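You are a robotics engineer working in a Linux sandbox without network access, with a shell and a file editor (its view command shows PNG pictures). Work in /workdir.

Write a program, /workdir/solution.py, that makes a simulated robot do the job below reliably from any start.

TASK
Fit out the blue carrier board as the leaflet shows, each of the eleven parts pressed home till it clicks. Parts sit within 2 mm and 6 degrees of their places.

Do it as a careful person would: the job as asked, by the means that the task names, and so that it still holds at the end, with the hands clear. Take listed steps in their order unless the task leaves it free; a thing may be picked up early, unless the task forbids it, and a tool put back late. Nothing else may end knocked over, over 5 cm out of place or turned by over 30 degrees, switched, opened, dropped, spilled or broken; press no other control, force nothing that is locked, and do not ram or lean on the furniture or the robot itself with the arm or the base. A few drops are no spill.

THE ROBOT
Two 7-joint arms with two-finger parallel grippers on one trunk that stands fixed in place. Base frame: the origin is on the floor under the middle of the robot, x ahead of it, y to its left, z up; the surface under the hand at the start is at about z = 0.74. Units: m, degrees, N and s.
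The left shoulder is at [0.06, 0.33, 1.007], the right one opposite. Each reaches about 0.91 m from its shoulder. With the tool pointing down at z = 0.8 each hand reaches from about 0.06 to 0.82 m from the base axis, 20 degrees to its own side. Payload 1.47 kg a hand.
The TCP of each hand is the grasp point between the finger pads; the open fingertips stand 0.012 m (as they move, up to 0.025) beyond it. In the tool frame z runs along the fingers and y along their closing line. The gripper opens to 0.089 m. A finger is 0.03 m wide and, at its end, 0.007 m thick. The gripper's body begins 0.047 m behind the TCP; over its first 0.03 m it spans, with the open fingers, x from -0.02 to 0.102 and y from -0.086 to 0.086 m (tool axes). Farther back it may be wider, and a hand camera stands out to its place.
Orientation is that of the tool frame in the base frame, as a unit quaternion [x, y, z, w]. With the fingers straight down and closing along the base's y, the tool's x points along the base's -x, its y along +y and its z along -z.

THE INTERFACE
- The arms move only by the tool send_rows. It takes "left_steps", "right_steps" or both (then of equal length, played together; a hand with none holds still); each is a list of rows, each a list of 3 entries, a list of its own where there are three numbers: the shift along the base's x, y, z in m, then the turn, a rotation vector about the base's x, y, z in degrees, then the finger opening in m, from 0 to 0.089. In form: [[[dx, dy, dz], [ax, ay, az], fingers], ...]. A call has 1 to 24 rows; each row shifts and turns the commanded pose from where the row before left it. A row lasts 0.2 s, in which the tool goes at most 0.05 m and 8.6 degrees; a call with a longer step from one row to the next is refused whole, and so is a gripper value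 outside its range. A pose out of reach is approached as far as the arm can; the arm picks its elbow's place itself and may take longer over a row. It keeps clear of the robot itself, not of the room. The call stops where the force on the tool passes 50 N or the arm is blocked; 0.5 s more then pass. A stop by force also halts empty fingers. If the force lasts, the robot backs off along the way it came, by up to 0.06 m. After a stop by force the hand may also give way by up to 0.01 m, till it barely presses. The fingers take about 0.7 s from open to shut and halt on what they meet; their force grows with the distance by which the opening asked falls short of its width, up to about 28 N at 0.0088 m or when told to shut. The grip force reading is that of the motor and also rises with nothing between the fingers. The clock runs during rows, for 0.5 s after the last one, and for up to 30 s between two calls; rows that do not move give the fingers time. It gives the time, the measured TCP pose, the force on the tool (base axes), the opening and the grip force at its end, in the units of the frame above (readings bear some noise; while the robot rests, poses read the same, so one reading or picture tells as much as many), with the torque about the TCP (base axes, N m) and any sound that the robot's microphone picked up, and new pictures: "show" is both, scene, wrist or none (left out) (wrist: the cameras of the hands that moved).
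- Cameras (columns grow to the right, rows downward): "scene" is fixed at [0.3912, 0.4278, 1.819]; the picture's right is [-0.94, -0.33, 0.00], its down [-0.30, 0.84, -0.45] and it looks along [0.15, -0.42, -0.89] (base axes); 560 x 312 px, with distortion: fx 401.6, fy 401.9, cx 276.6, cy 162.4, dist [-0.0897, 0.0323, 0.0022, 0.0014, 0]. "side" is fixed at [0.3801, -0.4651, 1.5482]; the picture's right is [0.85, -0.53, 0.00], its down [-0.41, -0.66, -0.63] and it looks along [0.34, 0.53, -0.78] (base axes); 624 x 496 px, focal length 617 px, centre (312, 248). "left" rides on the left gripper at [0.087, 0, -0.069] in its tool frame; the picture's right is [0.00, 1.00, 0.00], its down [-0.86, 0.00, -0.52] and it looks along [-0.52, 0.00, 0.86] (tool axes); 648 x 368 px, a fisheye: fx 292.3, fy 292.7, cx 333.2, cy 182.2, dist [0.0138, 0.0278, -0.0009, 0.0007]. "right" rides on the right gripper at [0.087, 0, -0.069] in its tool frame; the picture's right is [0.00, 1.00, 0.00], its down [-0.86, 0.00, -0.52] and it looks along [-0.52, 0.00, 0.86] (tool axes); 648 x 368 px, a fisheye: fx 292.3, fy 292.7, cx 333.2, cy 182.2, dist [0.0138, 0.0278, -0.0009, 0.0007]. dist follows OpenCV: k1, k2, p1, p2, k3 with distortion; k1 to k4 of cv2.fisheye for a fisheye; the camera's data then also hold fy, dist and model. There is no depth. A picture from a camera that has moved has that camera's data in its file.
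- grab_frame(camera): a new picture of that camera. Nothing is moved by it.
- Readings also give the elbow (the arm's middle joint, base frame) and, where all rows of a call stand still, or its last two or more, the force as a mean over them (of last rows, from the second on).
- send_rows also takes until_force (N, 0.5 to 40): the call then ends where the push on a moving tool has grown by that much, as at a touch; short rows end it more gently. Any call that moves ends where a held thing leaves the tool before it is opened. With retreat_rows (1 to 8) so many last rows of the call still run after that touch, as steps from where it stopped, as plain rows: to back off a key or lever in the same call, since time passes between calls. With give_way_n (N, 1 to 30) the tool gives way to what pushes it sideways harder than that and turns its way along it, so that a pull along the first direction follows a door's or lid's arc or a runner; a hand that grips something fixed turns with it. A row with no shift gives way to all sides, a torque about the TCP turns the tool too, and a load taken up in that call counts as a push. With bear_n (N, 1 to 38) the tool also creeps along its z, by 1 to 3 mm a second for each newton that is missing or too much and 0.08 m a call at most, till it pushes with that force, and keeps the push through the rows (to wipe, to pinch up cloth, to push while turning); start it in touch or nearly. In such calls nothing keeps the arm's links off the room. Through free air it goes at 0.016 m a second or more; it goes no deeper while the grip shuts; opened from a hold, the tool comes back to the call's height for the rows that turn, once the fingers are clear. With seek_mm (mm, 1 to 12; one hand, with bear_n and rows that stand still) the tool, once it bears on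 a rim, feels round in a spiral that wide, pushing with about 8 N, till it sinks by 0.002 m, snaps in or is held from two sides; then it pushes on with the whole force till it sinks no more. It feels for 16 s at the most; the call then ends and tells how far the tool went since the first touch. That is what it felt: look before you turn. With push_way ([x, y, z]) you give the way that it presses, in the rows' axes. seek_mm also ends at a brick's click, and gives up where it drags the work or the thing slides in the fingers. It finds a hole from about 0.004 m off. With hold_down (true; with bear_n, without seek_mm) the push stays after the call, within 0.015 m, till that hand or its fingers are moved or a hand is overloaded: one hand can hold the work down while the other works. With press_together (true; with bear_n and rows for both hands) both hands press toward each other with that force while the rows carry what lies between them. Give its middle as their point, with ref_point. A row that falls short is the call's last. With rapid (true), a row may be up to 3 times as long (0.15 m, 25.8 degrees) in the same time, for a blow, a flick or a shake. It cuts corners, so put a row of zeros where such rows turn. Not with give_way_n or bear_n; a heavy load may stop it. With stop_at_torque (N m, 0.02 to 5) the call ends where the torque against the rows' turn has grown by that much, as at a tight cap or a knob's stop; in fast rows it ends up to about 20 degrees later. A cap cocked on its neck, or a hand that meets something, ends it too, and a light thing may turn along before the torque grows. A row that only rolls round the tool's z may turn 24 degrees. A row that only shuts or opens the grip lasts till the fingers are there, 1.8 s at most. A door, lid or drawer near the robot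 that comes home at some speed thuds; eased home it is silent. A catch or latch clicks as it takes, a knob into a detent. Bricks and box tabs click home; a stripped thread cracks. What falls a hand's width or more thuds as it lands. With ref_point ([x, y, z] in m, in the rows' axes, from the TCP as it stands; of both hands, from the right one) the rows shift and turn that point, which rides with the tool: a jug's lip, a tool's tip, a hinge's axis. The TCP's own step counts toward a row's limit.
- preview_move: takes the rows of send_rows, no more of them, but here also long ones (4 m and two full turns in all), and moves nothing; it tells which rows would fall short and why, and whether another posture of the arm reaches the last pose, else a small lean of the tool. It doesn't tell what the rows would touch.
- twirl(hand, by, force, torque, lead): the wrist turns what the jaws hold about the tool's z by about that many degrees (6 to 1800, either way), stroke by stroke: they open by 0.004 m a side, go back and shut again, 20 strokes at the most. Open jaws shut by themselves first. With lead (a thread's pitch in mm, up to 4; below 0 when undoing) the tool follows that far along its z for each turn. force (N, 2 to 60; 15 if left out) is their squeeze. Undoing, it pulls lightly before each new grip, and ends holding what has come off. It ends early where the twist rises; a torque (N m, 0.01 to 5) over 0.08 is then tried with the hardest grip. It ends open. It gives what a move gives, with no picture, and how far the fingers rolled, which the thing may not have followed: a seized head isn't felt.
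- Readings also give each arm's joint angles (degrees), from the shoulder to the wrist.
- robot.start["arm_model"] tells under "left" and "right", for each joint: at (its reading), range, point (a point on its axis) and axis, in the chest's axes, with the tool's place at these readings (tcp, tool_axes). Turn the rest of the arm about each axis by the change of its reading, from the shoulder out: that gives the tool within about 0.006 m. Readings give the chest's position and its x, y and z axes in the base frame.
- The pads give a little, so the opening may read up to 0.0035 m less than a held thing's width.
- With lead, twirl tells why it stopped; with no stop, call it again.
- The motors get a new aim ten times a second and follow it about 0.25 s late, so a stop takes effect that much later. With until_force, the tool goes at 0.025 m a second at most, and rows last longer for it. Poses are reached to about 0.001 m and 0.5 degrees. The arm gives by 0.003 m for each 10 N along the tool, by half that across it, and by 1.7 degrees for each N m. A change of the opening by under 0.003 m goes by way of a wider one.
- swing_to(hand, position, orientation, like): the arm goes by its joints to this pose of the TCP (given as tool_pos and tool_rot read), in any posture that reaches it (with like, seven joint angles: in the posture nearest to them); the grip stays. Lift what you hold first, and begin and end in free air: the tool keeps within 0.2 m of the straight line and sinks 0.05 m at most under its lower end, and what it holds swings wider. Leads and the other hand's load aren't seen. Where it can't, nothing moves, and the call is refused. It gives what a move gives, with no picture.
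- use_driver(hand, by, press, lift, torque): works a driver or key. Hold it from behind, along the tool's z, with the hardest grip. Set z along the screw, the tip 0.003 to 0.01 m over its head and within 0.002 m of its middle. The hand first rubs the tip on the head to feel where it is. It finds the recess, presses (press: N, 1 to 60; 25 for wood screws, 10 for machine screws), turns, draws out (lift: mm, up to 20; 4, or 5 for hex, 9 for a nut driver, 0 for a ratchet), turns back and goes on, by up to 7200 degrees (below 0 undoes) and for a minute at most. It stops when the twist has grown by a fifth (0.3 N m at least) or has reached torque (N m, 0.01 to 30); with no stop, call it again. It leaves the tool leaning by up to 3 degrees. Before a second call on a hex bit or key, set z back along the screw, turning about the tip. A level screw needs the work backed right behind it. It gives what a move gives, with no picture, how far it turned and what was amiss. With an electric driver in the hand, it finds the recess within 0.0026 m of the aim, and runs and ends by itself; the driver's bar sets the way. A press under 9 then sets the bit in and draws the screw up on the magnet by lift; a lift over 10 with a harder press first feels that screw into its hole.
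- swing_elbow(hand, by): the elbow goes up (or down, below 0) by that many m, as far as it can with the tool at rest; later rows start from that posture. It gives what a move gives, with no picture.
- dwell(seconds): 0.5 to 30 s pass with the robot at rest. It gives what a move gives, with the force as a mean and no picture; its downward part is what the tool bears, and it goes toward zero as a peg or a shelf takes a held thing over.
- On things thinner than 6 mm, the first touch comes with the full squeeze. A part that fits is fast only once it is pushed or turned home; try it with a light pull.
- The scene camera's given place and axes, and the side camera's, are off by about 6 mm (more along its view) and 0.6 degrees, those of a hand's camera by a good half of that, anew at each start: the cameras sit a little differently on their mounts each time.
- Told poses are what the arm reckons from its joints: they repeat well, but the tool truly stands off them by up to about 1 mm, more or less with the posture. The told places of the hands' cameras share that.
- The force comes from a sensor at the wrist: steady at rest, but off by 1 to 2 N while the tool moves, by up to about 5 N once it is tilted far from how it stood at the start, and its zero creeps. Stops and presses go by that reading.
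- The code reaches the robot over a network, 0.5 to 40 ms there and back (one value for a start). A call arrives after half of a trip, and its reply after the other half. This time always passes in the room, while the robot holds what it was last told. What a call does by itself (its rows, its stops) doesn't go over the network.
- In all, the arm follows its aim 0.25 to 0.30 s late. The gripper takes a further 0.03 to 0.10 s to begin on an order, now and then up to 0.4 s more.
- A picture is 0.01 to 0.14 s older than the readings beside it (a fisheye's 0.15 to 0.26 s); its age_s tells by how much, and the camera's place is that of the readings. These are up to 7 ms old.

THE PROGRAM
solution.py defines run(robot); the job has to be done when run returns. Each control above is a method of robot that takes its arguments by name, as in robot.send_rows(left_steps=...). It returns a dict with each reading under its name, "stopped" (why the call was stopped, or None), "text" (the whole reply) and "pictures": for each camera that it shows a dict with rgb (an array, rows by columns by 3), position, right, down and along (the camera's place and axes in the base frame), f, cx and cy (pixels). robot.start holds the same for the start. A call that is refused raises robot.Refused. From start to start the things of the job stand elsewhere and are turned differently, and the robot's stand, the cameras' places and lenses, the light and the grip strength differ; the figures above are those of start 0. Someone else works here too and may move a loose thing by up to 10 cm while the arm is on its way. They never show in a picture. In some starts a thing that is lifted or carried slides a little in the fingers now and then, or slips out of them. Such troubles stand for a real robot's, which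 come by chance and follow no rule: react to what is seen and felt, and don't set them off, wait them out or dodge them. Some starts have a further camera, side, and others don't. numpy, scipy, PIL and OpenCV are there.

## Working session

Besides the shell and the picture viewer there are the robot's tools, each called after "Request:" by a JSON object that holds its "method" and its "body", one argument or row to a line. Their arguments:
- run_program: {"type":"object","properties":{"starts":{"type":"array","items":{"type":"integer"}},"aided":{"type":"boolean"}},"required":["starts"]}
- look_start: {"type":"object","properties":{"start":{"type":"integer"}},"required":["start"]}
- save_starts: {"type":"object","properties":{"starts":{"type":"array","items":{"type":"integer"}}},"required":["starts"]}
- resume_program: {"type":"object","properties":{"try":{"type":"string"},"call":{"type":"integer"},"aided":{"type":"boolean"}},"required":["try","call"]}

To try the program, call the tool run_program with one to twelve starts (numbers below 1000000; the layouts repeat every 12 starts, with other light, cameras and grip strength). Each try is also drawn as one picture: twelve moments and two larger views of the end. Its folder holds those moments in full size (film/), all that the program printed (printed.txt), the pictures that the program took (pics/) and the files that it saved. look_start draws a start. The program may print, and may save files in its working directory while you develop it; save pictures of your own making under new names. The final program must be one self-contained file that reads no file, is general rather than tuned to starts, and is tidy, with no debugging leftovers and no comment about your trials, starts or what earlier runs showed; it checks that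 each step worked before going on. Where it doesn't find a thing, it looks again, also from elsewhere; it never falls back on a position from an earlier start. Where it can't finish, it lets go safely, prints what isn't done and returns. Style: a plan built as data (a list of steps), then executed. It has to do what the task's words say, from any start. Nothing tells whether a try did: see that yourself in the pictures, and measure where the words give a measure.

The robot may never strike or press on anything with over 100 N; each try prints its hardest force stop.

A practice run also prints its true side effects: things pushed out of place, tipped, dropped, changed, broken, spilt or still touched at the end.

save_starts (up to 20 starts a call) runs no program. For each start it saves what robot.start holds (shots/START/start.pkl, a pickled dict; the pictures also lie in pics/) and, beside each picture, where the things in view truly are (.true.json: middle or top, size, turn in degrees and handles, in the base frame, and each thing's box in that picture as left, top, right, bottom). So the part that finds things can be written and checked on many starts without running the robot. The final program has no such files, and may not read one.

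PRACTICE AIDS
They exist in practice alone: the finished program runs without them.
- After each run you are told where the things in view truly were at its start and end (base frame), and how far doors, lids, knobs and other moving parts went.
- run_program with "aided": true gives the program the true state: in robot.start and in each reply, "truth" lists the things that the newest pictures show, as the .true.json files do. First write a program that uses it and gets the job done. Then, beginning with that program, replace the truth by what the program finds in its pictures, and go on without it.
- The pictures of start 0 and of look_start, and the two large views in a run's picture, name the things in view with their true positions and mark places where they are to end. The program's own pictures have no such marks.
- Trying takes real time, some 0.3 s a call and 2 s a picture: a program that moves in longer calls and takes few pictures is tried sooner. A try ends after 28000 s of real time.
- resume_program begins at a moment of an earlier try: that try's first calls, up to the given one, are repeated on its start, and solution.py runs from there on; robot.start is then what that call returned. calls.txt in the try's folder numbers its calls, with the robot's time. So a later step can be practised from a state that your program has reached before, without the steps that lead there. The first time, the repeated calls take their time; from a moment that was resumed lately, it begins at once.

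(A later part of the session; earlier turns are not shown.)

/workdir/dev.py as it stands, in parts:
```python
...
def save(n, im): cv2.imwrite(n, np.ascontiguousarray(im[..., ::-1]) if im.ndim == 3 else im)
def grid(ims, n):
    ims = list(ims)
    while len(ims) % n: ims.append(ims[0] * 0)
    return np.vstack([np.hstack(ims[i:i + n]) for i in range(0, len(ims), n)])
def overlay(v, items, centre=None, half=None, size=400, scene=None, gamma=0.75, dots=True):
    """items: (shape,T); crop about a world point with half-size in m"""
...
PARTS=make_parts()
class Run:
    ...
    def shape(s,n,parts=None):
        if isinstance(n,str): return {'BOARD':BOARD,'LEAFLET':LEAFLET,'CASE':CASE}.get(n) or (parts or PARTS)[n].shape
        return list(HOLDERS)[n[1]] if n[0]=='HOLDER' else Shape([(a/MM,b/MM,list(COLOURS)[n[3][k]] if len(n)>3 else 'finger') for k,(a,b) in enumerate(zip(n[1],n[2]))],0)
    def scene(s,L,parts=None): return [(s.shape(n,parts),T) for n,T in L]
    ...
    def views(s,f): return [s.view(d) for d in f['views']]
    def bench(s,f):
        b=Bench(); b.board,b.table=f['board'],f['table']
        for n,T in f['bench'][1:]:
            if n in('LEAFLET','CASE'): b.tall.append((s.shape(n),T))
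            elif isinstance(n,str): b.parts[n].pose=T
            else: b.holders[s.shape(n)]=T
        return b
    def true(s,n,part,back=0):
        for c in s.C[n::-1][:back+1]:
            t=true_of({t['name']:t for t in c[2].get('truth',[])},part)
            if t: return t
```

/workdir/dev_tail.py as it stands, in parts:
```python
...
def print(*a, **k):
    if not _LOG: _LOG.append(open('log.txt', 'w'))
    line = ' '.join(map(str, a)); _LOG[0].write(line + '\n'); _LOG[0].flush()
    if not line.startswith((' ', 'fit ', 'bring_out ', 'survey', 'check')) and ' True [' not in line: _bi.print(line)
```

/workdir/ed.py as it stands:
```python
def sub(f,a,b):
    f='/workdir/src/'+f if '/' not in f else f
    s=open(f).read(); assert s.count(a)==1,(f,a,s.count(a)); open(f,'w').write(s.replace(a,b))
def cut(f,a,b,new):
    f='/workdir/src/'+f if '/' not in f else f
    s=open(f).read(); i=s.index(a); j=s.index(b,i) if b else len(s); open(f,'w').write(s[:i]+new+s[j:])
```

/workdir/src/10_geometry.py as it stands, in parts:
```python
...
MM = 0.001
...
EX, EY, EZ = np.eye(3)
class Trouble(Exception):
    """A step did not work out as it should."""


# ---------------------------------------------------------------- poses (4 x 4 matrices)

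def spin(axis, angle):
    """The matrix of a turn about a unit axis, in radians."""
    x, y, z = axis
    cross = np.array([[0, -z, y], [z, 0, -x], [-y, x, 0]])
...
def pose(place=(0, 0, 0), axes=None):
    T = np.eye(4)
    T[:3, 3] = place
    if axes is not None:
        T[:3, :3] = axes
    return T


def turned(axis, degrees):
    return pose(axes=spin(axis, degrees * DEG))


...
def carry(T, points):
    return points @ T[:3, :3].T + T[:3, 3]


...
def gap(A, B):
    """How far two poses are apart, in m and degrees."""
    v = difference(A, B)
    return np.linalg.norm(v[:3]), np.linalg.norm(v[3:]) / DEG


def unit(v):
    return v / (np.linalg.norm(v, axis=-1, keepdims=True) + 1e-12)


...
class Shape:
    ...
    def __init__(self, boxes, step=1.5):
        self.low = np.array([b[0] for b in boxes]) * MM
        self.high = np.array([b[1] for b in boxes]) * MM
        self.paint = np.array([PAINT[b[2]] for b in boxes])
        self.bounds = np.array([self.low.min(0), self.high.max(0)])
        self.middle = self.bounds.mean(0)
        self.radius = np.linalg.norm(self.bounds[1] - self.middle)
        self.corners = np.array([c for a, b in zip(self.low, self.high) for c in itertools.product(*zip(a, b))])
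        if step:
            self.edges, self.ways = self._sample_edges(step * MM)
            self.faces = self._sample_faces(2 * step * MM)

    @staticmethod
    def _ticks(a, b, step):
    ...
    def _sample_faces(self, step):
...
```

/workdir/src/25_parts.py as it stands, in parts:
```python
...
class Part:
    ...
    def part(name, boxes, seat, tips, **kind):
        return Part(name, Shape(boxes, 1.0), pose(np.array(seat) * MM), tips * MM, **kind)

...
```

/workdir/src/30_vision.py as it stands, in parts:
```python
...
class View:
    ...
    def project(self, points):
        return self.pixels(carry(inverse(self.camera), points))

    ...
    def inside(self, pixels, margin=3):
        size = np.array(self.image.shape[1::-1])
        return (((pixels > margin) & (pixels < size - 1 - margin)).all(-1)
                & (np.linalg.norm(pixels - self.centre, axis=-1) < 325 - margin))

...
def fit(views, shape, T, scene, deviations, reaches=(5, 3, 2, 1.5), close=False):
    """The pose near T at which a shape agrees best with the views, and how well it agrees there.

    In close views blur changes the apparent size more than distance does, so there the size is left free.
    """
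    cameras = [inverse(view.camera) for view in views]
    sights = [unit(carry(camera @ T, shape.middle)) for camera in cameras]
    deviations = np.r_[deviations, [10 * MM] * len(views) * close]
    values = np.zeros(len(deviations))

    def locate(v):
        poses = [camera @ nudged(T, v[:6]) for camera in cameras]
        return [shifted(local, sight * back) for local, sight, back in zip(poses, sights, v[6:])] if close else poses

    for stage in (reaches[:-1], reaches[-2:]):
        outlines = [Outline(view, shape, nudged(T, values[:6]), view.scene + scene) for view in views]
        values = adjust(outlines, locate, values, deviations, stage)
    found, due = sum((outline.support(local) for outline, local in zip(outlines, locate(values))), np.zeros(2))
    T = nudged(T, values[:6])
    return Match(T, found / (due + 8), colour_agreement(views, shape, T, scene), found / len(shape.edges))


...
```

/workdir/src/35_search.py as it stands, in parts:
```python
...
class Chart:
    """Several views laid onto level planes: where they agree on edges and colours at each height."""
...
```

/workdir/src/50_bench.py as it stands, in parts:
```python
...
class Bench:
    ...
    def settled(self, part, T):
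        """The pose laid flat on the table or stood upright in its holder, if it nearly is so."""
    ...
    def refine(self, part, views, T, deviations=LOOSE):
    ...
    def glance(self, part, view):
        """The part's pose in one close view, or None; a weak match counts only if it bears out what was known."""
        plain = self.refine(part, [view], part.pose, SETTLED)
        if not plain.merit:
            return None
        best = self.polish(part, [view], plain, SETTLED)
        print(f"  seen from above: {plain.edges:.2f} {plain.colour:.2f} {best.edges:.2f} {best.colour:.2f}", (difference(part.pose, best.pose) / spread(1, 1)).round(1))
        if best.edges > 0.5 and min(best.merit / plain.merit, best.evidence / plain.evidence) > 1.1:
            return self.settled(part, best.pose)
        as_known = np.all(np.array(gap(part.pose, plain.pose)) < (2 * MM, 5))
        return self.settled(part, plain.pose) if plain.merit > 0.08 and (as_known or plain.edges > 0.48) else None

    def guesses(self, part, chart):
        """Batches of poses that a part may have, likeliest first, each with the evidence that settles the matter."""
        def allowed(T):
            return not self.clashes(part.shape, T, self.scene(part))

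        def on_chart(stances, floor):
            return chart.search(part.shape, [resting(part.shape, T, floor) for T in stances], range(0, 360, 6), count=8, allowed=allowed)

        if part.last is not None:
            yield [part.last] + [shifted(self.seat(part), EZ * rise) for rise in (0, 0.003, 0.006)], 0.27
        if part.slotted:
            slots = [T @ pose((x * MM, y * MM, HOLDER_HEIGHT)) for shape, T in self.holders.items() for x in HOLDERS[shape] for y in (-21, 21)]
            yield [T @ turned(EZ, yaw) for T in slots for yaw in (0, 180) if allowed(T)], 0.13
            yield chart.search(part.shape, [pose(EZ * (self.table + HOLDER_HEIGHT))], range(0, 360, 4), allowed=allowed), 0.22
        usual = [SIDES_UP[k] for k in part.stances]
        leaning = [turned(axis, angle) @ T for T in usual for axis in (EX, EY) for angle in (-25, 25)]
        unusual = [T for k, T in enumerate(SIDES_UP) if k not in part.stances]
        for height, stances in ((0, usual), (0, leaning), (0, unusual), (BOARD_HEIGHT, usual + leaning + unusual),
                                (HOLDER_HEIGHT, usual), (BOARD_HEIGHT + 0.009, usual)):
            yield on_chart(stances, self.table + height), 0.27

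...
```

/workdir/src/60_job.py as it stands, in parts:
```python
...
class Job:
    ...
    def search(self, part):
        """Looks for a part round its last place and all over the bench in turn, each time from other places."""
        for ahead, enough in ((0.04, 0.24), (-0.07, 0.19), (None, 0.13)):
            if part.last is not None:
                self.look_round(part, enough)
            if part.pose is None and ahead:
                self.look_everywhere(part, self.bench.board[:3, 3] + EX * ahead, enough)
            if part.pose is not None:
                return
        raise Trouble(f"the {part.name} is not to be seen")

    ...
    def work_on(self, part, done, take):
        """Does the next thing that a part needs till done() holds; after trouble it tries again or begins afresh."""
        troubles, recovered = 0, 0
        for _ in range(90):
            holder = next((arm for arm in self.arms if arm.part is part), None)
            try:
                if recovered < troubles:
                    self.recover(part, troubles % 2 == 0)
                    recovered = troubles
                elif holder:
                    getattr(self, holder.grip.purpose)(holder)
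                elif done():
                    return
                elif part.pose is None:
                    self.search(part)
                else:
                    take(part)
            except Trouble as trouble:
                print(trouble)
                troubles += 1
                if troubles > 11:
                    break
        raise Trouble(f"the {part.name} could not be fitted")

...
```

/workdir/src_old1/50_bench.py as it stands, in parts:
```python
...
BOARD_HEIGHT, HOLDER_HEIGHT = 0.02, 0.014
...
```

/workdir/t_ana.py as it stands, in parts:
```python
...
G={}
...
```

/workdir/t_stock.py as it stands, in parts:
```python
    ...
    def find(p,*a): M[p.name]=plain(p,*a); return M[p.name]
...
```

```bash
cd /workdir && cat > t_ana4.py <<'EOF'
exec(open('/workdir/t_ana.py').read().split("if __name__")[0])
def per(nm): return 8*np.ptp(PARTS[nm].body.bounds,axis=0).sum()/MM
for name,score in [('ev',lambda r:r['merit']*(r['found']/len(PARTS[r['part']].shape.edges))**.5),('ev per',lambda r:r['merit']*(r['found']/per(r['part']))**.5)]:
    print(name)
    for nm in PARTS:
        gs=[g for k,g in G.items() if k[3]==nm and k[2]=='find']
        t=np.sort([max(score(r) for r in g if r['label']=='true') for g in gs if any(r['label']=='true' for r in g)])
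        f=np.sort([max([score(r) for r in g if r['label']=='false'],default=0) for g in gs])[::-1]
        print(f'  {nm:14s}{len(PARTS[nm].shape.edges):5d} {per(nm):.0f}',t[:6].round(2),np.median(t).round(2),' false',f[:6].round(2))
print('glance true: merit, edges, colour')
for nm in PARTS:
    gs=[g for k,g in G.items() if k[3]==nm and k[2]=='glance']
    t=sorted((max((r for r in g if r['label']=='true'),key=lambda r:r['merit']) for g in gs if any(r['label']=='true' for r in g)),key=lambda r:r['merit'])
    print(f'  {nm:14s}',len(t),[(round(r['merit'],2),round(r['edges'],2),round(r['colour'],2)) for r in t[:4]])
EOF
python3 t_ana4.py 2>&1 | sed 's/np.float64//g'; grep -h -B1 -A1 "is not where it was" runs/01[89]*/printed.txt runs/019*/log.txt runs/02*/log.txt 2>/dev/null | grep -A1 "seen from" | grep -v "^--" | paste - - | grep "not where" | cut -c1-200 | head -70
```

```text
ev
  red module     1368 910 [0.34 0.38 0.39 0.4  0.4  0.41] 0.47  false [0.11 0.1  0.09 0.07 0.07 0.06]
  yellow module  1368 910 [0.24 0.25 0.3  0.3  0.3  0.31] 0.33  false [0.1  0.01 0.   0.   0.   0.  ]
  green module   1368 910 [0.26 0.3  0.31 0.32 0.33 0.34] 0.37  false [0 0 0 0 0 0]
  orange module  1368 910 [0.32 0.35 0.35 0.37 0.39 0.39] 0.43  false [0.09 0.   0.   0.   0.   0.  ]
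  cooler         1908 624 [0.28 0.29 0.33 0.34 0.35 0.35] 0.38  false [0.12 0.07 0.06 0.06 0.06 0.06]
  radio           292 441 [0.25 0.26 0.27 0.27 0.29 0.3 ] 0.32  false [0 0 0 0 0 0]
  clock           956 486 [0.15 0.15 0.15 0.16 0.16 0.17] 0.19  false [0 0 0 0 0 0]
  relay           372 513 [0.2  0.27 0.28 0.32 0.32 0.34] 0.38  false [0.25 0.21 0.2  0.2  0.2  0.19]
  power module   1488 668 [0.14 0.18 0.24 0.24 0.27 0.28] 0.33  false [0.11 0.11 0.1  0.09 0.09 0.09]
  blue fuse       360 322 [0.33 0.37 0.41 0.41 0.42 0.43] 0.49  false [0.21 0.19 0.18 0.18 0.18 0.18]
  red fuse        360 322 [0.35 0.37 0.39 0.41 0.42 0.44] 0.53  false [0.26 0.23 0.2  0.2  0.2  0.16]
ev per
  red module     1368 910 [0.42 0.46 0.48 0.49 0.49 0.5 ] 0.57  false [0.14 0.13 0.11 0.09 0.09 0.08]
  yellow module  1368 910 [0.29 0.31 0.36 0.37 0.37 0.38] 0.4  false [0.13 0.01 0.   0.   0.   0.  ]
  green module   1368 910 [0.32 0.37 0.38 0.39 0.41 0.41] 0.46  false [0 0 0 0 0 0]
  orange module  1368 910 [0.39 0.43 0.43 0.45 0.47 0.47] 0.53  false [0.11 0.   0.   0.   0.   0.  ]
  cooler         1908 624 [0.48 0.51 0.57 0.6  0.61 0.62] 0.66  false [0.22 0.12 0.11 0.1  0.1  0.1 ]
  radio           292 441 [0.21 0.21 0.22 0.22 0.24 0.24] 0.26  false [0 0 0 0 0 0]
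  clock           956 486 [0.2  0.2  0.21 0.22 0.23 0.24] 0.27  false [0 0 0 0 0 0]
  relay           372 513 [0.17 0.23 0.24 0.27 0.27 0.29] 0.32  false [0.21 0.18 0.17 0.17 0.17 0.16]
  power module   1488 668 [0.21 0.27 0.36 0.36 0.4  0.42] 0.49  false [0.17 0.16 0.15 0.14 0.13 0.13]
  blue fuse       360 322 [0.35 0.39 0.44 0.44 0.45 0.45] 0.52  false [0.22 0.2  0.19 0.19 0.19 0.19]
  red fuse        360 322 [0.37 0.39 0.41 0.43 0.44 0.47] 0.56  false [0.27 0.25 0.21 0.21 0.21 0.17]
glance true: merit, edges, colour
  red module     16 [((0.4), (0.63), (0.64)), ((0.46), (0.72), (0.62)), ((0.49), (0.67), (0.75)), ((0.5), (0.71), (0.7))]
  yellow module  15 [((0.24), (0.48), (0.51)), ((0.32), (0.65), (0.43)), ((0.32), (0.63), (0.46)), ((0.33), (0.66), (0.45))]
  green module   16 [((0.31), (0.63), (0.43)), ((0.35), (0.72), (0.41)), ((0.36), (0.66), (0.49)), ((0.37), (0.69), (0.49))]
  orange module  15 [((0.34), (0.6), (0.56)), ((0.35), (0.64), (0.51)), ((0.39), (0.64), (0.6)), ((0.41), (0.65), (0.62))]
  cooler         18 [((0.07), (0.47), (0.09)), ((0.2), (0.46), (0.44)), ((0.23), (0.42), (0.6)), ((0.34), (0.53), (0.7))]
  radio          16 [((0.41), (0.8), (0.42)), ((0.41), (0.78), (0.44)), ((0.42), (0.72), (0.52)), ((0.43), (0.71), (0.56))]
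  clock          16 [((0.18), (0.6), (0.22)), ((0.19), (0.68), (0.19)), ((0.21), (0.68), (0.22)), ((0.21), (0.7), (0.21))]
  relay          22 [((0.21), (0.35), (0.75)), ((0.31), (0.52), (0.61)), ((0.33), (0.59), (0.56)), ((0.35), (0.49), (0.84))]
  power module   26 [((0.12), (0.51), (0.16)), ((0.16), (0.62), (0.17)), ((0.16), (0.63), (0.17)), ((0.23), (0.55), (0.36))]
  blue fuse      24 [((0.2), (0.72), (0.18)), ((0.27), (0.67), (0.33)), ((0.28), (0.62), (0.38)), ((0.4), (0.65), (0.6))]
  red fuse       22 [((0.33), (0.58), (0.57)), ((0.4), (0.66), (0.59)), ((0.44), (0.65), (0.69)), ((0.45), (0.72), (0.59))]
  seen from above: 0.07 0.25 0.07 0.25 [ 0.4 -1.4 -0.1 -0.3  0.   1.2]	the blue fuse is not where it was
  seen from above: 0.39 0.11 0.39 0.11 [-0.2  0.2 -0.  -0.4  0.1  0.6]	the cooler is not where it was
  seen from above: 0.13 0.78 0.14 0.80 [ -1.   -0.8   0.   -0.2   2.  178.7]	the orange module is not where it was
  seen from above: 0.39 0.09 0.39 0.09 [-0.5 -1.9  0.  -0.1  0.4 -0.6]	the cooler is not where it was
  seen from above: 0.35 0.05 0.35 0.05 [-0.  -1.8  0.   0.4  0.7 -0.8]	the cooler is not where it was
  seen from above: 0.40 0.07 0.40 0.07 [ 0.  -1.6  0.   0.   0.3 -0. ]	the cooler is not where it was
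  seen from above: 0.26 0.08 0.26 0.08 [ 1.4 -0.5  0.   0.3  0.3  0. ]	the cooler is not where it was
  seen from above: 0.39 0.11 0.39 0.11 [-0.2 -2.   0.  -0.   0.3 -0.6]	the cooler is not where it was
  seen from above: 0.39 0.07 0.39 0.08 [-0.8 -2.1  0.  -0.1  0.8 -0.6]	the cooler is not where it was
  seen from above: 0.40 0.08 0.40 0.08 [-0.4 -1.9  0.  -0.1  0.3 -0.4]	the cooler is not where it was
  seen from above: 0.40 0.09 0.40 0.09 [-0.1 -1.9  0.  -0.1  0.2 -0.5]	the cooler is not where it was
  seen from above: 0.42 0.06 0.42 0.06 [-0.  -1.7  0.  -0.1  0.1  0.7]	the cooler is not where it was
  seen from above: 0.17 0.70 0.17 0.70 [-0.  -0.  -0.   0.  -0.3 -1.7]	the clock is not where it was
```

```bash
cd /workdir && cp -r src src_old5 && python3 - <<'EOF'
from ed import *
sub('10_geometry.py','''    """A step did not work out as it should."""
''','''    """A step did not work out as it should."""
    weight = 1


class Lost(Trouble):
    """A part is nowhere to be seen."""
    weight = 5
''')
sub('10_geometry.py','''            self.faces = self._sample_faces(2 * step * MM)
''','''            self.faces = self._sample_faces(2 * step * MM)
            self.girth = min(len(self.edges), 8 * np.ptp(self.bounds, axis=0).sum() / (step * MM))
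''')
sub('30_vision.py','found / len(shape.edges))','found / shape.girth)')
sub('50_bench.py','''        as_known = np.all(np.array(gap(part.pose, plain.pose)) < (2 * MM, 5))
        return self.settled(part, plain.pose) if plain.merit > 0.08 and (as_known or plain.edges > 0.48) else None
''','''        if near(part.pose, plain.pose, 3 * MM, 5):
            credible = plain.merit > 0.08 or plain.edges > 0.25
        else:
            credible = plain.merit > 0.08 and plain.edges > 0.48
        return self.settled(part, plain.pose) if credible else None
''')
sub('50_bench.py','''        leaning = [turned(axis, angle) @ T for T in usual for axis in (EX, EY) for angle in (-25, 25)]
''','''        leaning, steep = ([turned(axis, angle) @ T for T in usual for axis in (EX, EY) for angle in (-tilt, tilt)] for tilt in (25, 55))
''')
sub('50_bench.py','(HOLDER_HEIGHT, usual), (BOARD_HEIGHT + 0.009, usual)):','(HOLDER_HEIGHT, usual), (BOARD_HEIGHT + 0.009, usual), (0, steep)):')
sub('60_job.py','raise Trouble(f"the {part.name} is not to be seen")','raise Lost(f"the {part.name} is not to be seen")')
sub('60_job.py','troubles += 1','troubles += trouble.weight')
sub('10_geometry.py','''def unit(v):''','''def near(A, B, length, degrees):
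    return bool(np.all(np.array(gap(A, B)) < (length, degrees)))


def unit(v):''')
EOF
grep -n "near" src/*.py | cut -c1-170; grep -n "np.array(gap" src/*.py | cut -c1-190
```

```text
src/10_geometry.py:82:def near(A, B, length, degrees):
src/10_geometry.py:91:    """The pose turned about a point of its own till its nearest axis lies along a direction."""
src/10_geometry.py:173:        entry, near, far = [], -np.inf, np.inf
src/10_geometry.py:178:            near, far = np.maximum(near, entry[-1]), np.minimum(far, np.maximum(a, b))
src/10_geometry.py:179:        near[(near > far) | (near < 0)] = np.inf
src/10_geometry.py:180:        rows, first = np.arange(len(rays)), near.argmin(1)
src/10_geometry.py:181:        return near[rows, first], self.paint[first], np.argmax([e[rows, first] for e in entry], 0)
src/10_geometry.py:186:        near, far = -np.inf, np.inf
src/10_geometry.py:189:            near, far = np.maximum(near, np.minimum(a, b)), np.minimum(far, np.maximum(a, b))
src/10_geometry.py:190:        return near[near < far].min(initial=np.inf)
src/10_geometry.py:209:        near = np.flatnonzero(to_middle @ to_middle - (rays @ to_middle) ** 2 < shape.radius ** 2)
src/10_geometry.py:210:        if len(near):
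src/10_geometry.py:211:            distance, colour, axis = shape.hit(carry(inverse(T), eye), rays[near] @ T[:3, :3])
src/10_geometry.py:212:            first = distance < depth[near]
src/10_geometry.py:213:            near = near[first]
src/10_geometry.py:214:            depth[near], paint[near], tag[near] = distance[first], colour[first], (index * 3 + axis)[first]
src/30_vision.py:223:    """The pose near T at which a shape agrees best with the views, and how well it agrees there.
src/40_arm.py:68:    def posture(self, T, near, pull=0.15):
src/40_arm.py:73:        cost = awkward + pull * np.linalg.norm(joints - near, axis=1)
src/40_arm.py:160:        near = nudged(goal, difference(goal, self.tool) * min(1.0, slow / length))
src/40_arm.py:161:        path = between(self.tool, near, 0.005, 3) if length > slow else []
src/40_arm.py:162:        return self.follow(path + between(near, goal, 0.002, 3), until_force=3.5) is not None
src/40_arm.py:191:    def strain(self, T, near=None, pull=0.15):
src/40_arm.py:193:        return (self.linkage.posture(T, self.joints if near is None else near, pull) or (None, np.inf))[1]
src/40_arm.py:225:    def aside(self, near):
src/40_arm.py:228:        return min(poses, key=lambda T: self.strain(T, near, 0.5))
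src/40_arm.py:230:    def swing(self, goal, near):
src/40_arm.py:236:            joints = [(self.linkage.posture(T, like, 3.0) or [like])[0] for T, like in zip(ends, (self.joints, near))]
src/40_arm.py:270:        for near in (self.joints, posture[0]):
src/40_arm.py:271:            via = self.aside(near)
src/40_arm.py:272:            self.swing(via, self.linkage.posture(via, near, 0.5)[0])
src/50_bench.py:60:    """The board, the holders, the tall things nearby and the parts, as far as they have been seen."""
src/50_bench.py:156:        """The pose laid flat on the table or stood upright in its holder, if it nearly is so."""
src/50_bench.py:209:        if near(part.pose, plain.pose, 3 * MM, 5):
src/60_job.py:203:        """Places in front of the board with nothing near them, the roomiest first."""
src/10_geometry.py:83:    return bool(np.all(np.array(gap(A, B)) < (length, degrees)))
src/35_search.py:86:            if len(best) < count and all(np.any(np.array(gap(T, other)) > (apart, 15)) for other in best) and allowed(T):
src/40_arm.py:149:            if np.any(np.array(gap(path[-1], goal)) > (0.2 * MM, 0.2)):
src/40_arm.py:152:        if np.any(np.array(gap(self.aim, self.reading)) > (2.5 * MM, 1.5)):
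src/40_arm.py:264:            close = np.all(np.array(gap(self.tool, goal)) < (0.02, 10))
src/40_arm.py:266:            if np.all(np.array(gap(self.tool, goal)) < (0.005, 2)):
```

```bash
cd /workdir && python3 - <<'EOF'
from ed import *
sub('10_geometry.py','''def near(A, B, length, degrees):
    return bool(np.all(np.array(gap(A, B)) < (length, degrees)))
''','''def coincide(A, B, length, degrees):
    return bool(np.all(np.array(gap(A, B)) < (length, degrees)))
''')
sub('50_bench.py','if near(part.pose','if coincide(part.pose')
sub('35_search.py','all(np.any(np.array(gap(T, other)) > (apart, 15)) for other in best)','not any(coincide(T, other, apart, 15) for other in best)')
sub('40_arm.py','if np.any(np.array(gap(path[-1], goal)) > (0.2 * MM, 0.2)):','if not coincide(path[-1], goal, 0.2 * MM, 0.2):')
sub('40_arm.py','if np.any(np.array(gap(self.aim, self.reading)) > (2.5 * MM, 1.5)):','if not coincide(self.aim, self.reading, 2.5 * MM, 1.5):')
sub('40_arm.py','''            close = np.all(np.array(gap(self.tool, goal)) < (0.02, 10))
''','''            close = coincide(self.tool, goal, 0.02, 10)
''')
sub('40_arm.py','if np.all(np.array(gap(self.tool, goal)) < (0.005, 2)):','if coincide(self.tool, goal, 0.005, 2):')
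import re,glob
for f in glob.glob('src/*.py'):
    s=open(f).read().split('\n')
    s=[l+'  # dev' if re.match(r'\s*print\((f"  |"    "|f"\{part.name\}: )',l) and not l.endswith('# dev') else l for l in s]
    open(f,'w').write('\n'.join(s))
EOF
cat > build.sh <<'EOF'
#!/bin/bash
# build.sh [extra files]: src + extras -> solution.py; with no extras the lines marked "# dev" are left out
cd /workdir
if [ $# = 0 ]; then cat src/*.py | grep -v '# dev$' > solution.py; else cat src/*.py "$@" > solution.py; fi
python3 -m py_compile solution.py && wc -l solution.py
EOF
grep -n "print(" src/*.py | cut -c1-110; ./build.sh; python3 -m pyflakes solution.py 2>&1 | head; ./build.sh dev_tail.py
(OMP_NUM_THREADS=1 python3 t_stock.py 020_start101 020_start105 019_start99 020_start108 > /tmp/a.txt 2>&1 &  OMP_NUM_THREADS=1 python3 t_stock.py 020_start103 020_start107 020_start110 018_start4 > /tmp/b.txt 2>&1; wait); cat /tmp/a.txt /tmp/b.txt
```

```text
src/50_bench.py:173:        print(f"  {part.name} seated: {match.edges:.2f} {match.colour:.2f}", match.merit a
src/50_bench.py:206:        print(f"  seen from above: {plain.edges:.2f} {plain.colour:.2f} {best.edges:.2f} {
src/60_job.py:102:                print(f"{part.name}: {match.evidence:.2f}", part.pose is not None, None if p
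src/60_job.py:171:        print(f"  {arm.side} grip {grip.purpose} {grip.cost:.1f} play {(grip.opening - grip.
src/60_job.py:178:        print(f"  width {grip.width / MM:.1f} {arm.opening / MM:.1f}", arm.force.round(1))  
src/60_job.py:262:            print(f"  in the giving hand: {match.edges:.2f} {match.colour:.2f}", (difference
src/60_job.py:276:        print(f"  face on: {match.edges:.2f} {match.colour:.2f}", (difference(T, match.pose)
src/60_job.py:301:        print(f"  aim: board {board.edges:.2f}", (difference(bench.board, board.pose) / spre
src/60_job.py:315:            print("    ", load.round(1), (-left / spread(1, 1)).round(1), arm.heard, round(a
src/60_job.py:385:                print(trouble)
src/60_job.py:436:            print(step, *what)
src/60_job.py:439:        print(f"Not finished: {trouble}. Still to fit:", ", ".join(p.name for p in job.bench
1798 solution.py
python3.13: No module named pyflakes
1898 solution.py
020_start101 | rede  0.52 | yele  0.37 | gree  0.46 | orae  0.44 | coor  0.80 | rado  0.33 | clok  0.29 | rely  0.35 | powe  0.40 | blue  0.56 | rede  0.42 58
020_start105 | rede  0.67 | yele  0.67 | gree  0.50 | orae  0.56 | coor  0.82 | rado  0.31 | clok  0.23 | rely  0.48 | powe  0.49 | blue  0.56 | rede  0.59 52
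019_start99 | rede  0.60 | yele  0.38 | gree  0.38 | orae  0.51 | coor  0.61 | rado  0.36 | clok  0.25 | rely  0.41 | powe  0.60 | blue  0.64 | rede  0.56 50
020_start108 | rede  0.47 | yele  0.39 | gree  0.35 | orae  0.39 | coor  0.60 | rado  0.30 | clok  0.33 | rely  0.35 | powe  0.42 | blue  0.55 | rede  0.51 55
020_start103 | rede  0.61 | yele  0.54 | gree  0.45 | orae  0.58 | coor  0.76 | rado  0.27 | clok  0.23 | rely  0.43 | powe  0.46 | blue  0.52 | rede  0.63 55
020_start107 | rede  0.61 | yele  0.54 | gree  0.51 | orae  0.54 | coor  0.61 | rado  0.34 | clok  0.26 | rely  0.46 | powe  0.37 | blue  0.52 | rede  0.65 50
020_start110 | rede  0.56 | yele  0.28 | gree  0.50 | orae  0.54 | coor  0.66 | rado  0.31 | clok  0.23 | rely  0.37 | powe  0.49 | blue  0.45 | rede  0.60 54
018_start4 | rede  0.50 | yele !!??~~ 0.15 | gree  0.38 | orae  0.45 | coor !! 0.48 | rado  0.33 | clok  0.30 | rely  0.37 | powe  0.45 | blue  0.55 | rede  0.45 148
```

```bash
cd /workdir && head -30 runs/018_start4/printed.txt | cut -c1-200; python3 - <<'EOF'
exec(open('/workdir/dev.py').read())
R=Run('018_start4'); f=R.F[0]; print(f['n'])
for n in range(0,f['n']+1):
    for t in R.C[n][2].get('truth',[]):
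        if t['name'] in('yellow node module','copper chip cooler'): print(n,t['name'],t['centre'],t['yaw'])
b=R.bench(f); vs=R.views(f)
ims=[]
for nm in ('yellow module','cooler'):
    t=R.true(f['n'],nm,70); c=np.array(t['centre']); w=sorted((v for v in vs if v.inside(v.project(c),25)),key=lambda v:np.linalg.norm(v.eye-c))[:6]
    ims+=[overlay(v,[],c,0.06,260) for v in w]+[np.zeros((260,260,3),np.uint8)]*(6-len(w))
save('v/a.png',grid(ims,6))
EOF
```

```text
survey
  [call 0 t 0 real 0]
red module: 0.11 False None
yellow module: 0.16 False [ 0.5618 -0.2006  0.7795]
green module: 0.00 False None
orange module: 0.15 False [0.6304 0.1892 0.7435]
clock: 0.31 True [ 0.6775 -0.0801  0.7535]
radio: 0.34 True [ 0.6804 -0.122   0.7535]
power module: 0.37 True [0.4142 0.117  0.746 ]
cooler: 0.32 True [ 0.3923 -0.0161  0.7395]
relay: 0.37 True [0.7361 0.0429 0.7473]
blue fuse: 0.52 True [0.4509 0.0307 0.7425]
red fuse: 0.45 True [0.713  0.0052 0.7425]
bring_out cooler
  [call 63 t 79 real 317]
bring_out relay
  [call 63 t 79 real 318]
  seen from above: 0.66 0.85 0.66 0.85 [ 0.1  0.5 -0.  -0.  -0.1 -0.2]
  left grip put_down 0.7 play 7 [ 0.2  0.4  0.2 -0.   0.1  0.2]
  width 22.6 23.2 [-0.3  0.  -0.4]
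relay: 0.36 True [ 0.4254 -0.1097  0.7473]
bring_out power module
  [call 99 t 166 real 377]
bring_out blue fuse
  [call 99 t 166 real 377]
bring_out red fuse
  [call 99 t 166 real 377]
  seen from above: 0.67 0.73 0.67 0.73 [ 0.6  0.6 -0.   0.1 -0.  -0.2]
  left grip put_down 1.9 play 4 [-0.2 -0.4  0.9 -0.1 -0.   0.1]
  width 19.2 19.2 [-0.5 -0.1 -0.2]
63
0 yellow node module [0.627, 0.243, 0.77] -92.0
0 copper chip cooler [0.392, -0.015, 0.749] 109.0
1 yellow node module [0.627, 0.243, 0.77] -92.0
1 copper chip cooler [0.392, -0.015, 0.749] 109.0
2 yellow node module [0.627, 0.243, 0.77] -92.0
2 copper chip cooler [0.392, -0.015, 0.749] 109.0
3 yellow node module [0.627, 0.243, 0.77] -92.0
3 copper chip cooler [0.392, -0.015, 0.749] 109.0
4 yellow node module [0.627, 0.243, 0.77] -92.0
4 copper chip cooler [0.392, -0.015, 0.749] 109.0
5 yellow node module [0.627, 0.243, 0.77] -92.0
5 copper chip cooler [0.392, -0.015, 0.749] 109.0
6 yellow node module [0.627, 0.243, 0.77] -92.0
6 copper chip cooler [0.392, -0.015, 0.749] 109.0
7 yellow node module [0.627, 0.243, 0.77] -92.0
7 copper chip cooler [0.392, -0.015, 0.749] 109.0
8 yellow node module [0.627, 0.243, 0.77] -92.0
8 copper chip cooler [0.392, -0.015, 0.749] 109.0
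9 yellow node module [0.627, 0.243, 0.77] -92.0
9 copper chip cooler [0.392, -0.015, 0.749] 109.0
10 yellow node module [0.627, 0.243, 0.77] -92.0
10 copper chip cooler [0.392, -0.015, 0.749] 109.0
11 yellow node module [0.627, 0.243, 0.77] -92.0
11 copper chip cooler [0.392, -0.015, 0.749] 109.0
12 yellow node module [0.627, 0.243, 0.77] -92.0
12 copper chip cooler [0.392, -0.015, 0.749] 109.0
13 yellow node module [0.627, 0.243, 0.77] -92.0
13 copper chip cooler [0.392, -0.015, 0.749] 109.0
14 yellow node module [0.627, 0.243, 0.77] -92.0
14 copper chip cooler [0.392, -0.015, 0.749] 109.0
15 yellow node module [0.627, 0.243, 0.77] -92.0
15 copper chip cooler [0.392, -0.015, 0.749] 109.0
16 yellow node module [0.627, 0.243, 0.77] -92.0
16 copper chip cooler [0.392, -0.015, 0.749] 109.0
17 yellow node module [0.627, 0.243, 0.77] -92.0
17 copper chip cooler [0.392, -0.015, 0.749] 109.0
18 yellow node module [0.627, 0.243, 0.77] -92.0
18 copper chip cooler [0.392, -0.015, 0.749] 109.0
19 yellow node module [0.627, 0.243, 0.77] -92.0
19 copper chip cooler [0.392, -0.015, 0.749] 109.0
20 yellow node module [0.627, 0.243, 0.77] -92.0
20 copper chip cooler [0.392, -0.015, 0.749] 109.0
21 yellow node module [0.627, 0.243, 0.77] -92.0
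21 copper chip cooler [0.392, -0.015, 0.749] 109.0
22 yellow node module [0.627, 0.243, 0.77] -92.0
22 copper chip cooler [0.392, -0.015, 0.749] 109.0
23 yellow node module [0.627, 0.243, 0.77] -92.0
23 copper chip cooler [0.392, -0.015, 0.749] 109.0
24 yellow node module [0.627, 0.243, 0.77] -92.0
24 copper chip cooler [0.392, -0.015, 0.749] 109.0
25 yellow node module [0.627, 0.243, 0.77] -92.0
25 copper chip cooler [0.392, -0.015, 0.749] 109.0
26 yellow node module [0.627, 0.243, 0.77] -92.0
26 copper chip cooler [0.392, -0.015, 0.749] 109.0
27 yellow node module [0.627, 0.243, 0.77] -92.0
27 copper chip cooler [0.392, -0.015, 0.749] 109.0
28 yellow node module [0.627, 0.243, 0.77] -92.0
28 copper chip cooler [0.392, -0.015, 0.749] 109.0
29 yellow node module [0.627, 0.243, 0.77] -92.0
29 copper chip cooler [0.392, -0.015, 0.749] 109.0
30 yellow node module [0.627, 0.243, 0.77] -92.0
30 copper chip cooler [0.392, -0.015, 0.749] 109.0
31 yellow node module [0.627, 0.243, 0.77] -92.0
31 copper chip cooler [0.392, -0.015, 0.749] 109.0
32 yellow node module [0.627, 0.243, 0.77] -92.0
32 copper chip cooler [0.392, -0.015, 0.749] 109.0
33 yellow node module [0.627, 0.243, 0.77] -92.0
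33 copper chip cooler [0.392, -0.015, 0.749] 109.0
34 yellow node module [0.627, 0.243, 0.77] -92.0
34 copper chip cooler [0.392, -0.015, 0.749] 109.0
35 yellow node module [0.627, 0.243, 0.77] -92.0
35 copper chip cooler [0.392, -0.015, 0.749] 109.0
36 yellow node module [0.627, 0.243, 0.77] -92.0
36 copper chip cooler [0.392, -0.015, 0.749] 109.0
37 yellow node module [0.627, 0.243, 0.77] -92.0
37 copper chip cooler [0.392, -0.015, 0.749] 109.0
38 yellow node module [0.627, 0.243, 0.77] -92.0
38 copper chip cooler [0.392, -0.015, 0.749] 109.0
39 yellow node module [0.627, 0.243, 0.77] -92.0
39 copper chip cooler [0.392, -0.015, 0.749] 109.0
40 yellow node module [0.627, 0.243, 0.77] -92.0
40 copper chip cooler [0.392, -0.015, 0.749] 109.0
41 yellow node module [0.627, 0.243, 0.77] -92.0
41 copper chip cooler [0.392, -0.015, 0.749] 109.0
42 yellow node module [0.627, 0.243, 0.77] -92.0
42 copper chip cooler [0.392, -0.015, 0.749] 109.0
43 yellow node module [0.627, 0.243, 0.77] -92.0
43 copper chip cooler [0.392, -0.015, 0.749] 109.0
44 yellow node module [0.627, 0.243, 0.77] -92.0
44 copper chip cooler [0.392, -0.015, 0.749] 109.0
45 yellow node module [0.627, 0.243, 0.77] -92.0
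45 copper chip cooler [0.392, -0.015, 0.749] 109.0
46 yellow node module [0.627, 0.243, 0.77] -92.0
46 copper chip cooler [0.392, -0.015, 0.749] 109.0
47 yellow node module [0.627, 0.243, 0.77] -92.0
47 copper chip cooler [0.392, -0.015, 0.749] 109.0
48 yellow node module [0.627, 0.243, 0.77] -92.0
48 copper chip cooler [0.392, -0.015, 0.749] 109.0
49 yellow node module [0.627, 0.243, 0.77] -92.0
49 copper chip cooler [0.392, -0.015, 0.749] 109.0
50 yellow node module [0.627, 0.243, 0.77] -92.0
50 copper chip cooler [0.392, -0.015, 0.749] 109.0
51 yellow node module [0.627, 0.243, 0.77] -92.0
51 copper chip cooler [0.392, -0.015, 0.749] 109.0
52 yellow node module [0.627, 0.243, 0.77] -92.0
52 copper chip cooler [0.392, -0.015, 0.749] 109.0
53 yellow node module [0.627, 0.243, 0.77] -92.0
53 copper chip cooler [0.392, -0.015, 0.749] 109.0
54 yellow node module [0.627, 0.243, 0.77] -92.0
54 copper chip cooler [0.392, -0.015, 0.749] 109.0
55 yellow node module [0.627, 0.243, 0.77] -92.0
55 copper chip cooler [0.392, -0.015, 0.749] 109.0
56 yellow node module [0.627, 0.243, 0.77] -92.0
56 copper chip cooler [0.392, -0.015, 0.749] 109.0
57 yellow node module [0.627, 0.243, 0.77] -92.0
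57 copper chip cooler [0.392, -0.015, 0.749] 109.0
58 yellow node module [0.627, 0.243, 0.77] -92.0
58 copper chip cooler [0.392, -0.015, 0.749] 109.0
59 yellow node module [0.627, 0.243, 0.77] -92.0
59 copper chip cooler [0.392, -0.015, 0.749] 109.0
60 yellow node module [0.627, 0.243, 0.77] -92.0
60 copper chip cooler [0.392, -0.015, 0.749] 109.0
61 yellow node module [0.627, 0.243, 0.77] -92.0
61 copper chip cooler [0.392, -0.015, 0.749] 109.0
62 yellow node module [0.627, 0.243, 0.77] -92.0
62 copper chip cooler [0.392, -0.015, 0.749] 109.0
63 yellow node module [0.627, 0.243, 0.77] -92.0
63 copper chip cooler [0.392, -0.015, 0.749] 109.0
```

View /workdir/v/a.png

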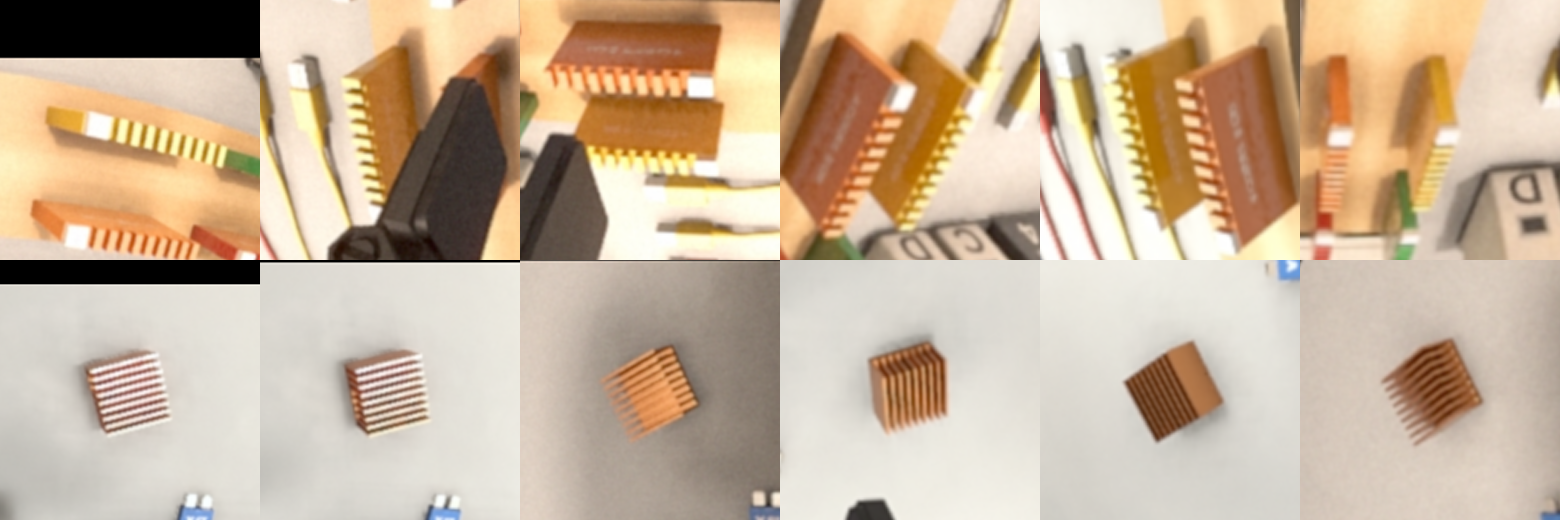

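```bash
cd /workdir && python3 - <<'EOF'
exec(open('/workdir/dev.py').read())
R=Run('018_start4'); f=[f for f in R.F if f['part']=='cooler'][0]
b=R.bench(f); vs=R.views(f); p=b.parts['cooler']; print(len(b.holders), f['got'][:3,3])
ch=Chart(vs,b.scene(p),np.array([0.39,0]),0.1,1.25*MM)
for k,(gs,_) in enumerate(b.guesses(p,ch)):
    for T in gs:
        m=b.refine(p,vs,T)
        if m.merit: print(k,carry(m.pose,p.shape.middle),m.pose[2,:3].round(2),round(m.edges,2),round(m.colour,2),round(m.evidence,2))
    if k==0: break
m=b.find(p,vs,ch); print(carry(m.pose,p.shape.middle),m.pose[2,:3],m.edges,m.colour,m.evidence)
for T in p.turns+[pose(EX*p.rib),pose(-EX*p.rib)]:
    r=b.refine(p,vs,f['got']@T)
    if r.merit: print(carry(r.pose,p.shape.middle),r.pose[2,:3].round(2),round(r.edges,2),round(r.colour,2),round(r.evidence,2))
EOF
```

```text
1 [ 0.3932 -0.0163  0.7376]
0 [ 0.3922 -0.0161  0.7469] [ 0.07 -0.04  1.  ] 0.55 0.6 0.47
0 [0.4582 0.0247 0.7483] [-0.02 -0.01  1.  ] 0.15 0.01 0.0
0 [0.4574 0.0567 0.7487] [0.   0.04 1.  ] 0.16 0.02 0.0
0 [0.4579 0.0062 0.7485] [0.   0.07 1.  ] 0.18 0.01 0.0
0 [0.4516 0.0541 0.7486] [-0.03  0.02  1.  ] 0.12 0.02 0.0
0 [ 0.4586 -0.0024  0.7487] [ 0.   -0.01  1.  ] 0.08 0.01 0.0
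0 [ 0.4195 -0.0071  0.7488] [ 0.03 -0.06  1.  ] 0.19 0.17 0.03
0 [0.4586 0.0455 0.7477] [-0.04 -0.    1.  ] 0.14 0.01 0.0
[ 0.3923 -0.0161  0.7465] [-0.0863  0.0511  0.995 ] 0.5478932085929115 0.6097545446399988 0.4809425933167618
[ 0.3926 -0.0159  0.7462] [-0.  0. -1.] 0.56 0.56 0.34
[ 0.3926 -0.0159  0.7462] [ 0. -0. -1.] 0.56 0.56 0.34
[ 0.3923 -0.0161  0.7464] [ 0.09 -0.05  0.99] 0.55 0.61 0.48
[ 0.3923 -0.0161  0.7464] [-0.09  0.05  0.99] 0.55 0.61 0.48
[ 0.3926 -0.0161  0.7468] [-0.01  0.01  1.  ] 0.34 0.54 0.17
[ 0.3926 -0.0161  0.7468] [ 0.01 -0.01  1.  ] 0.34 0.54 0.17
[ 0.3926 -0.016   0.7468] [-0.02  0.01 -1.  ] 0.47 0.56 0.21
[ 0.3926 -0.016   0.7468] [ 0.02 -0.01 -1.  ] 0.47 0.56 0.22
[ 0.3889 -0.0171  0.7468] [-0.1   0.08  0.99] 0.47 0.51 0.32
[ 0.3958 -0.0146  0.7469] [-0.19  0.05  0.98] 0.46 0.47 0.28
```

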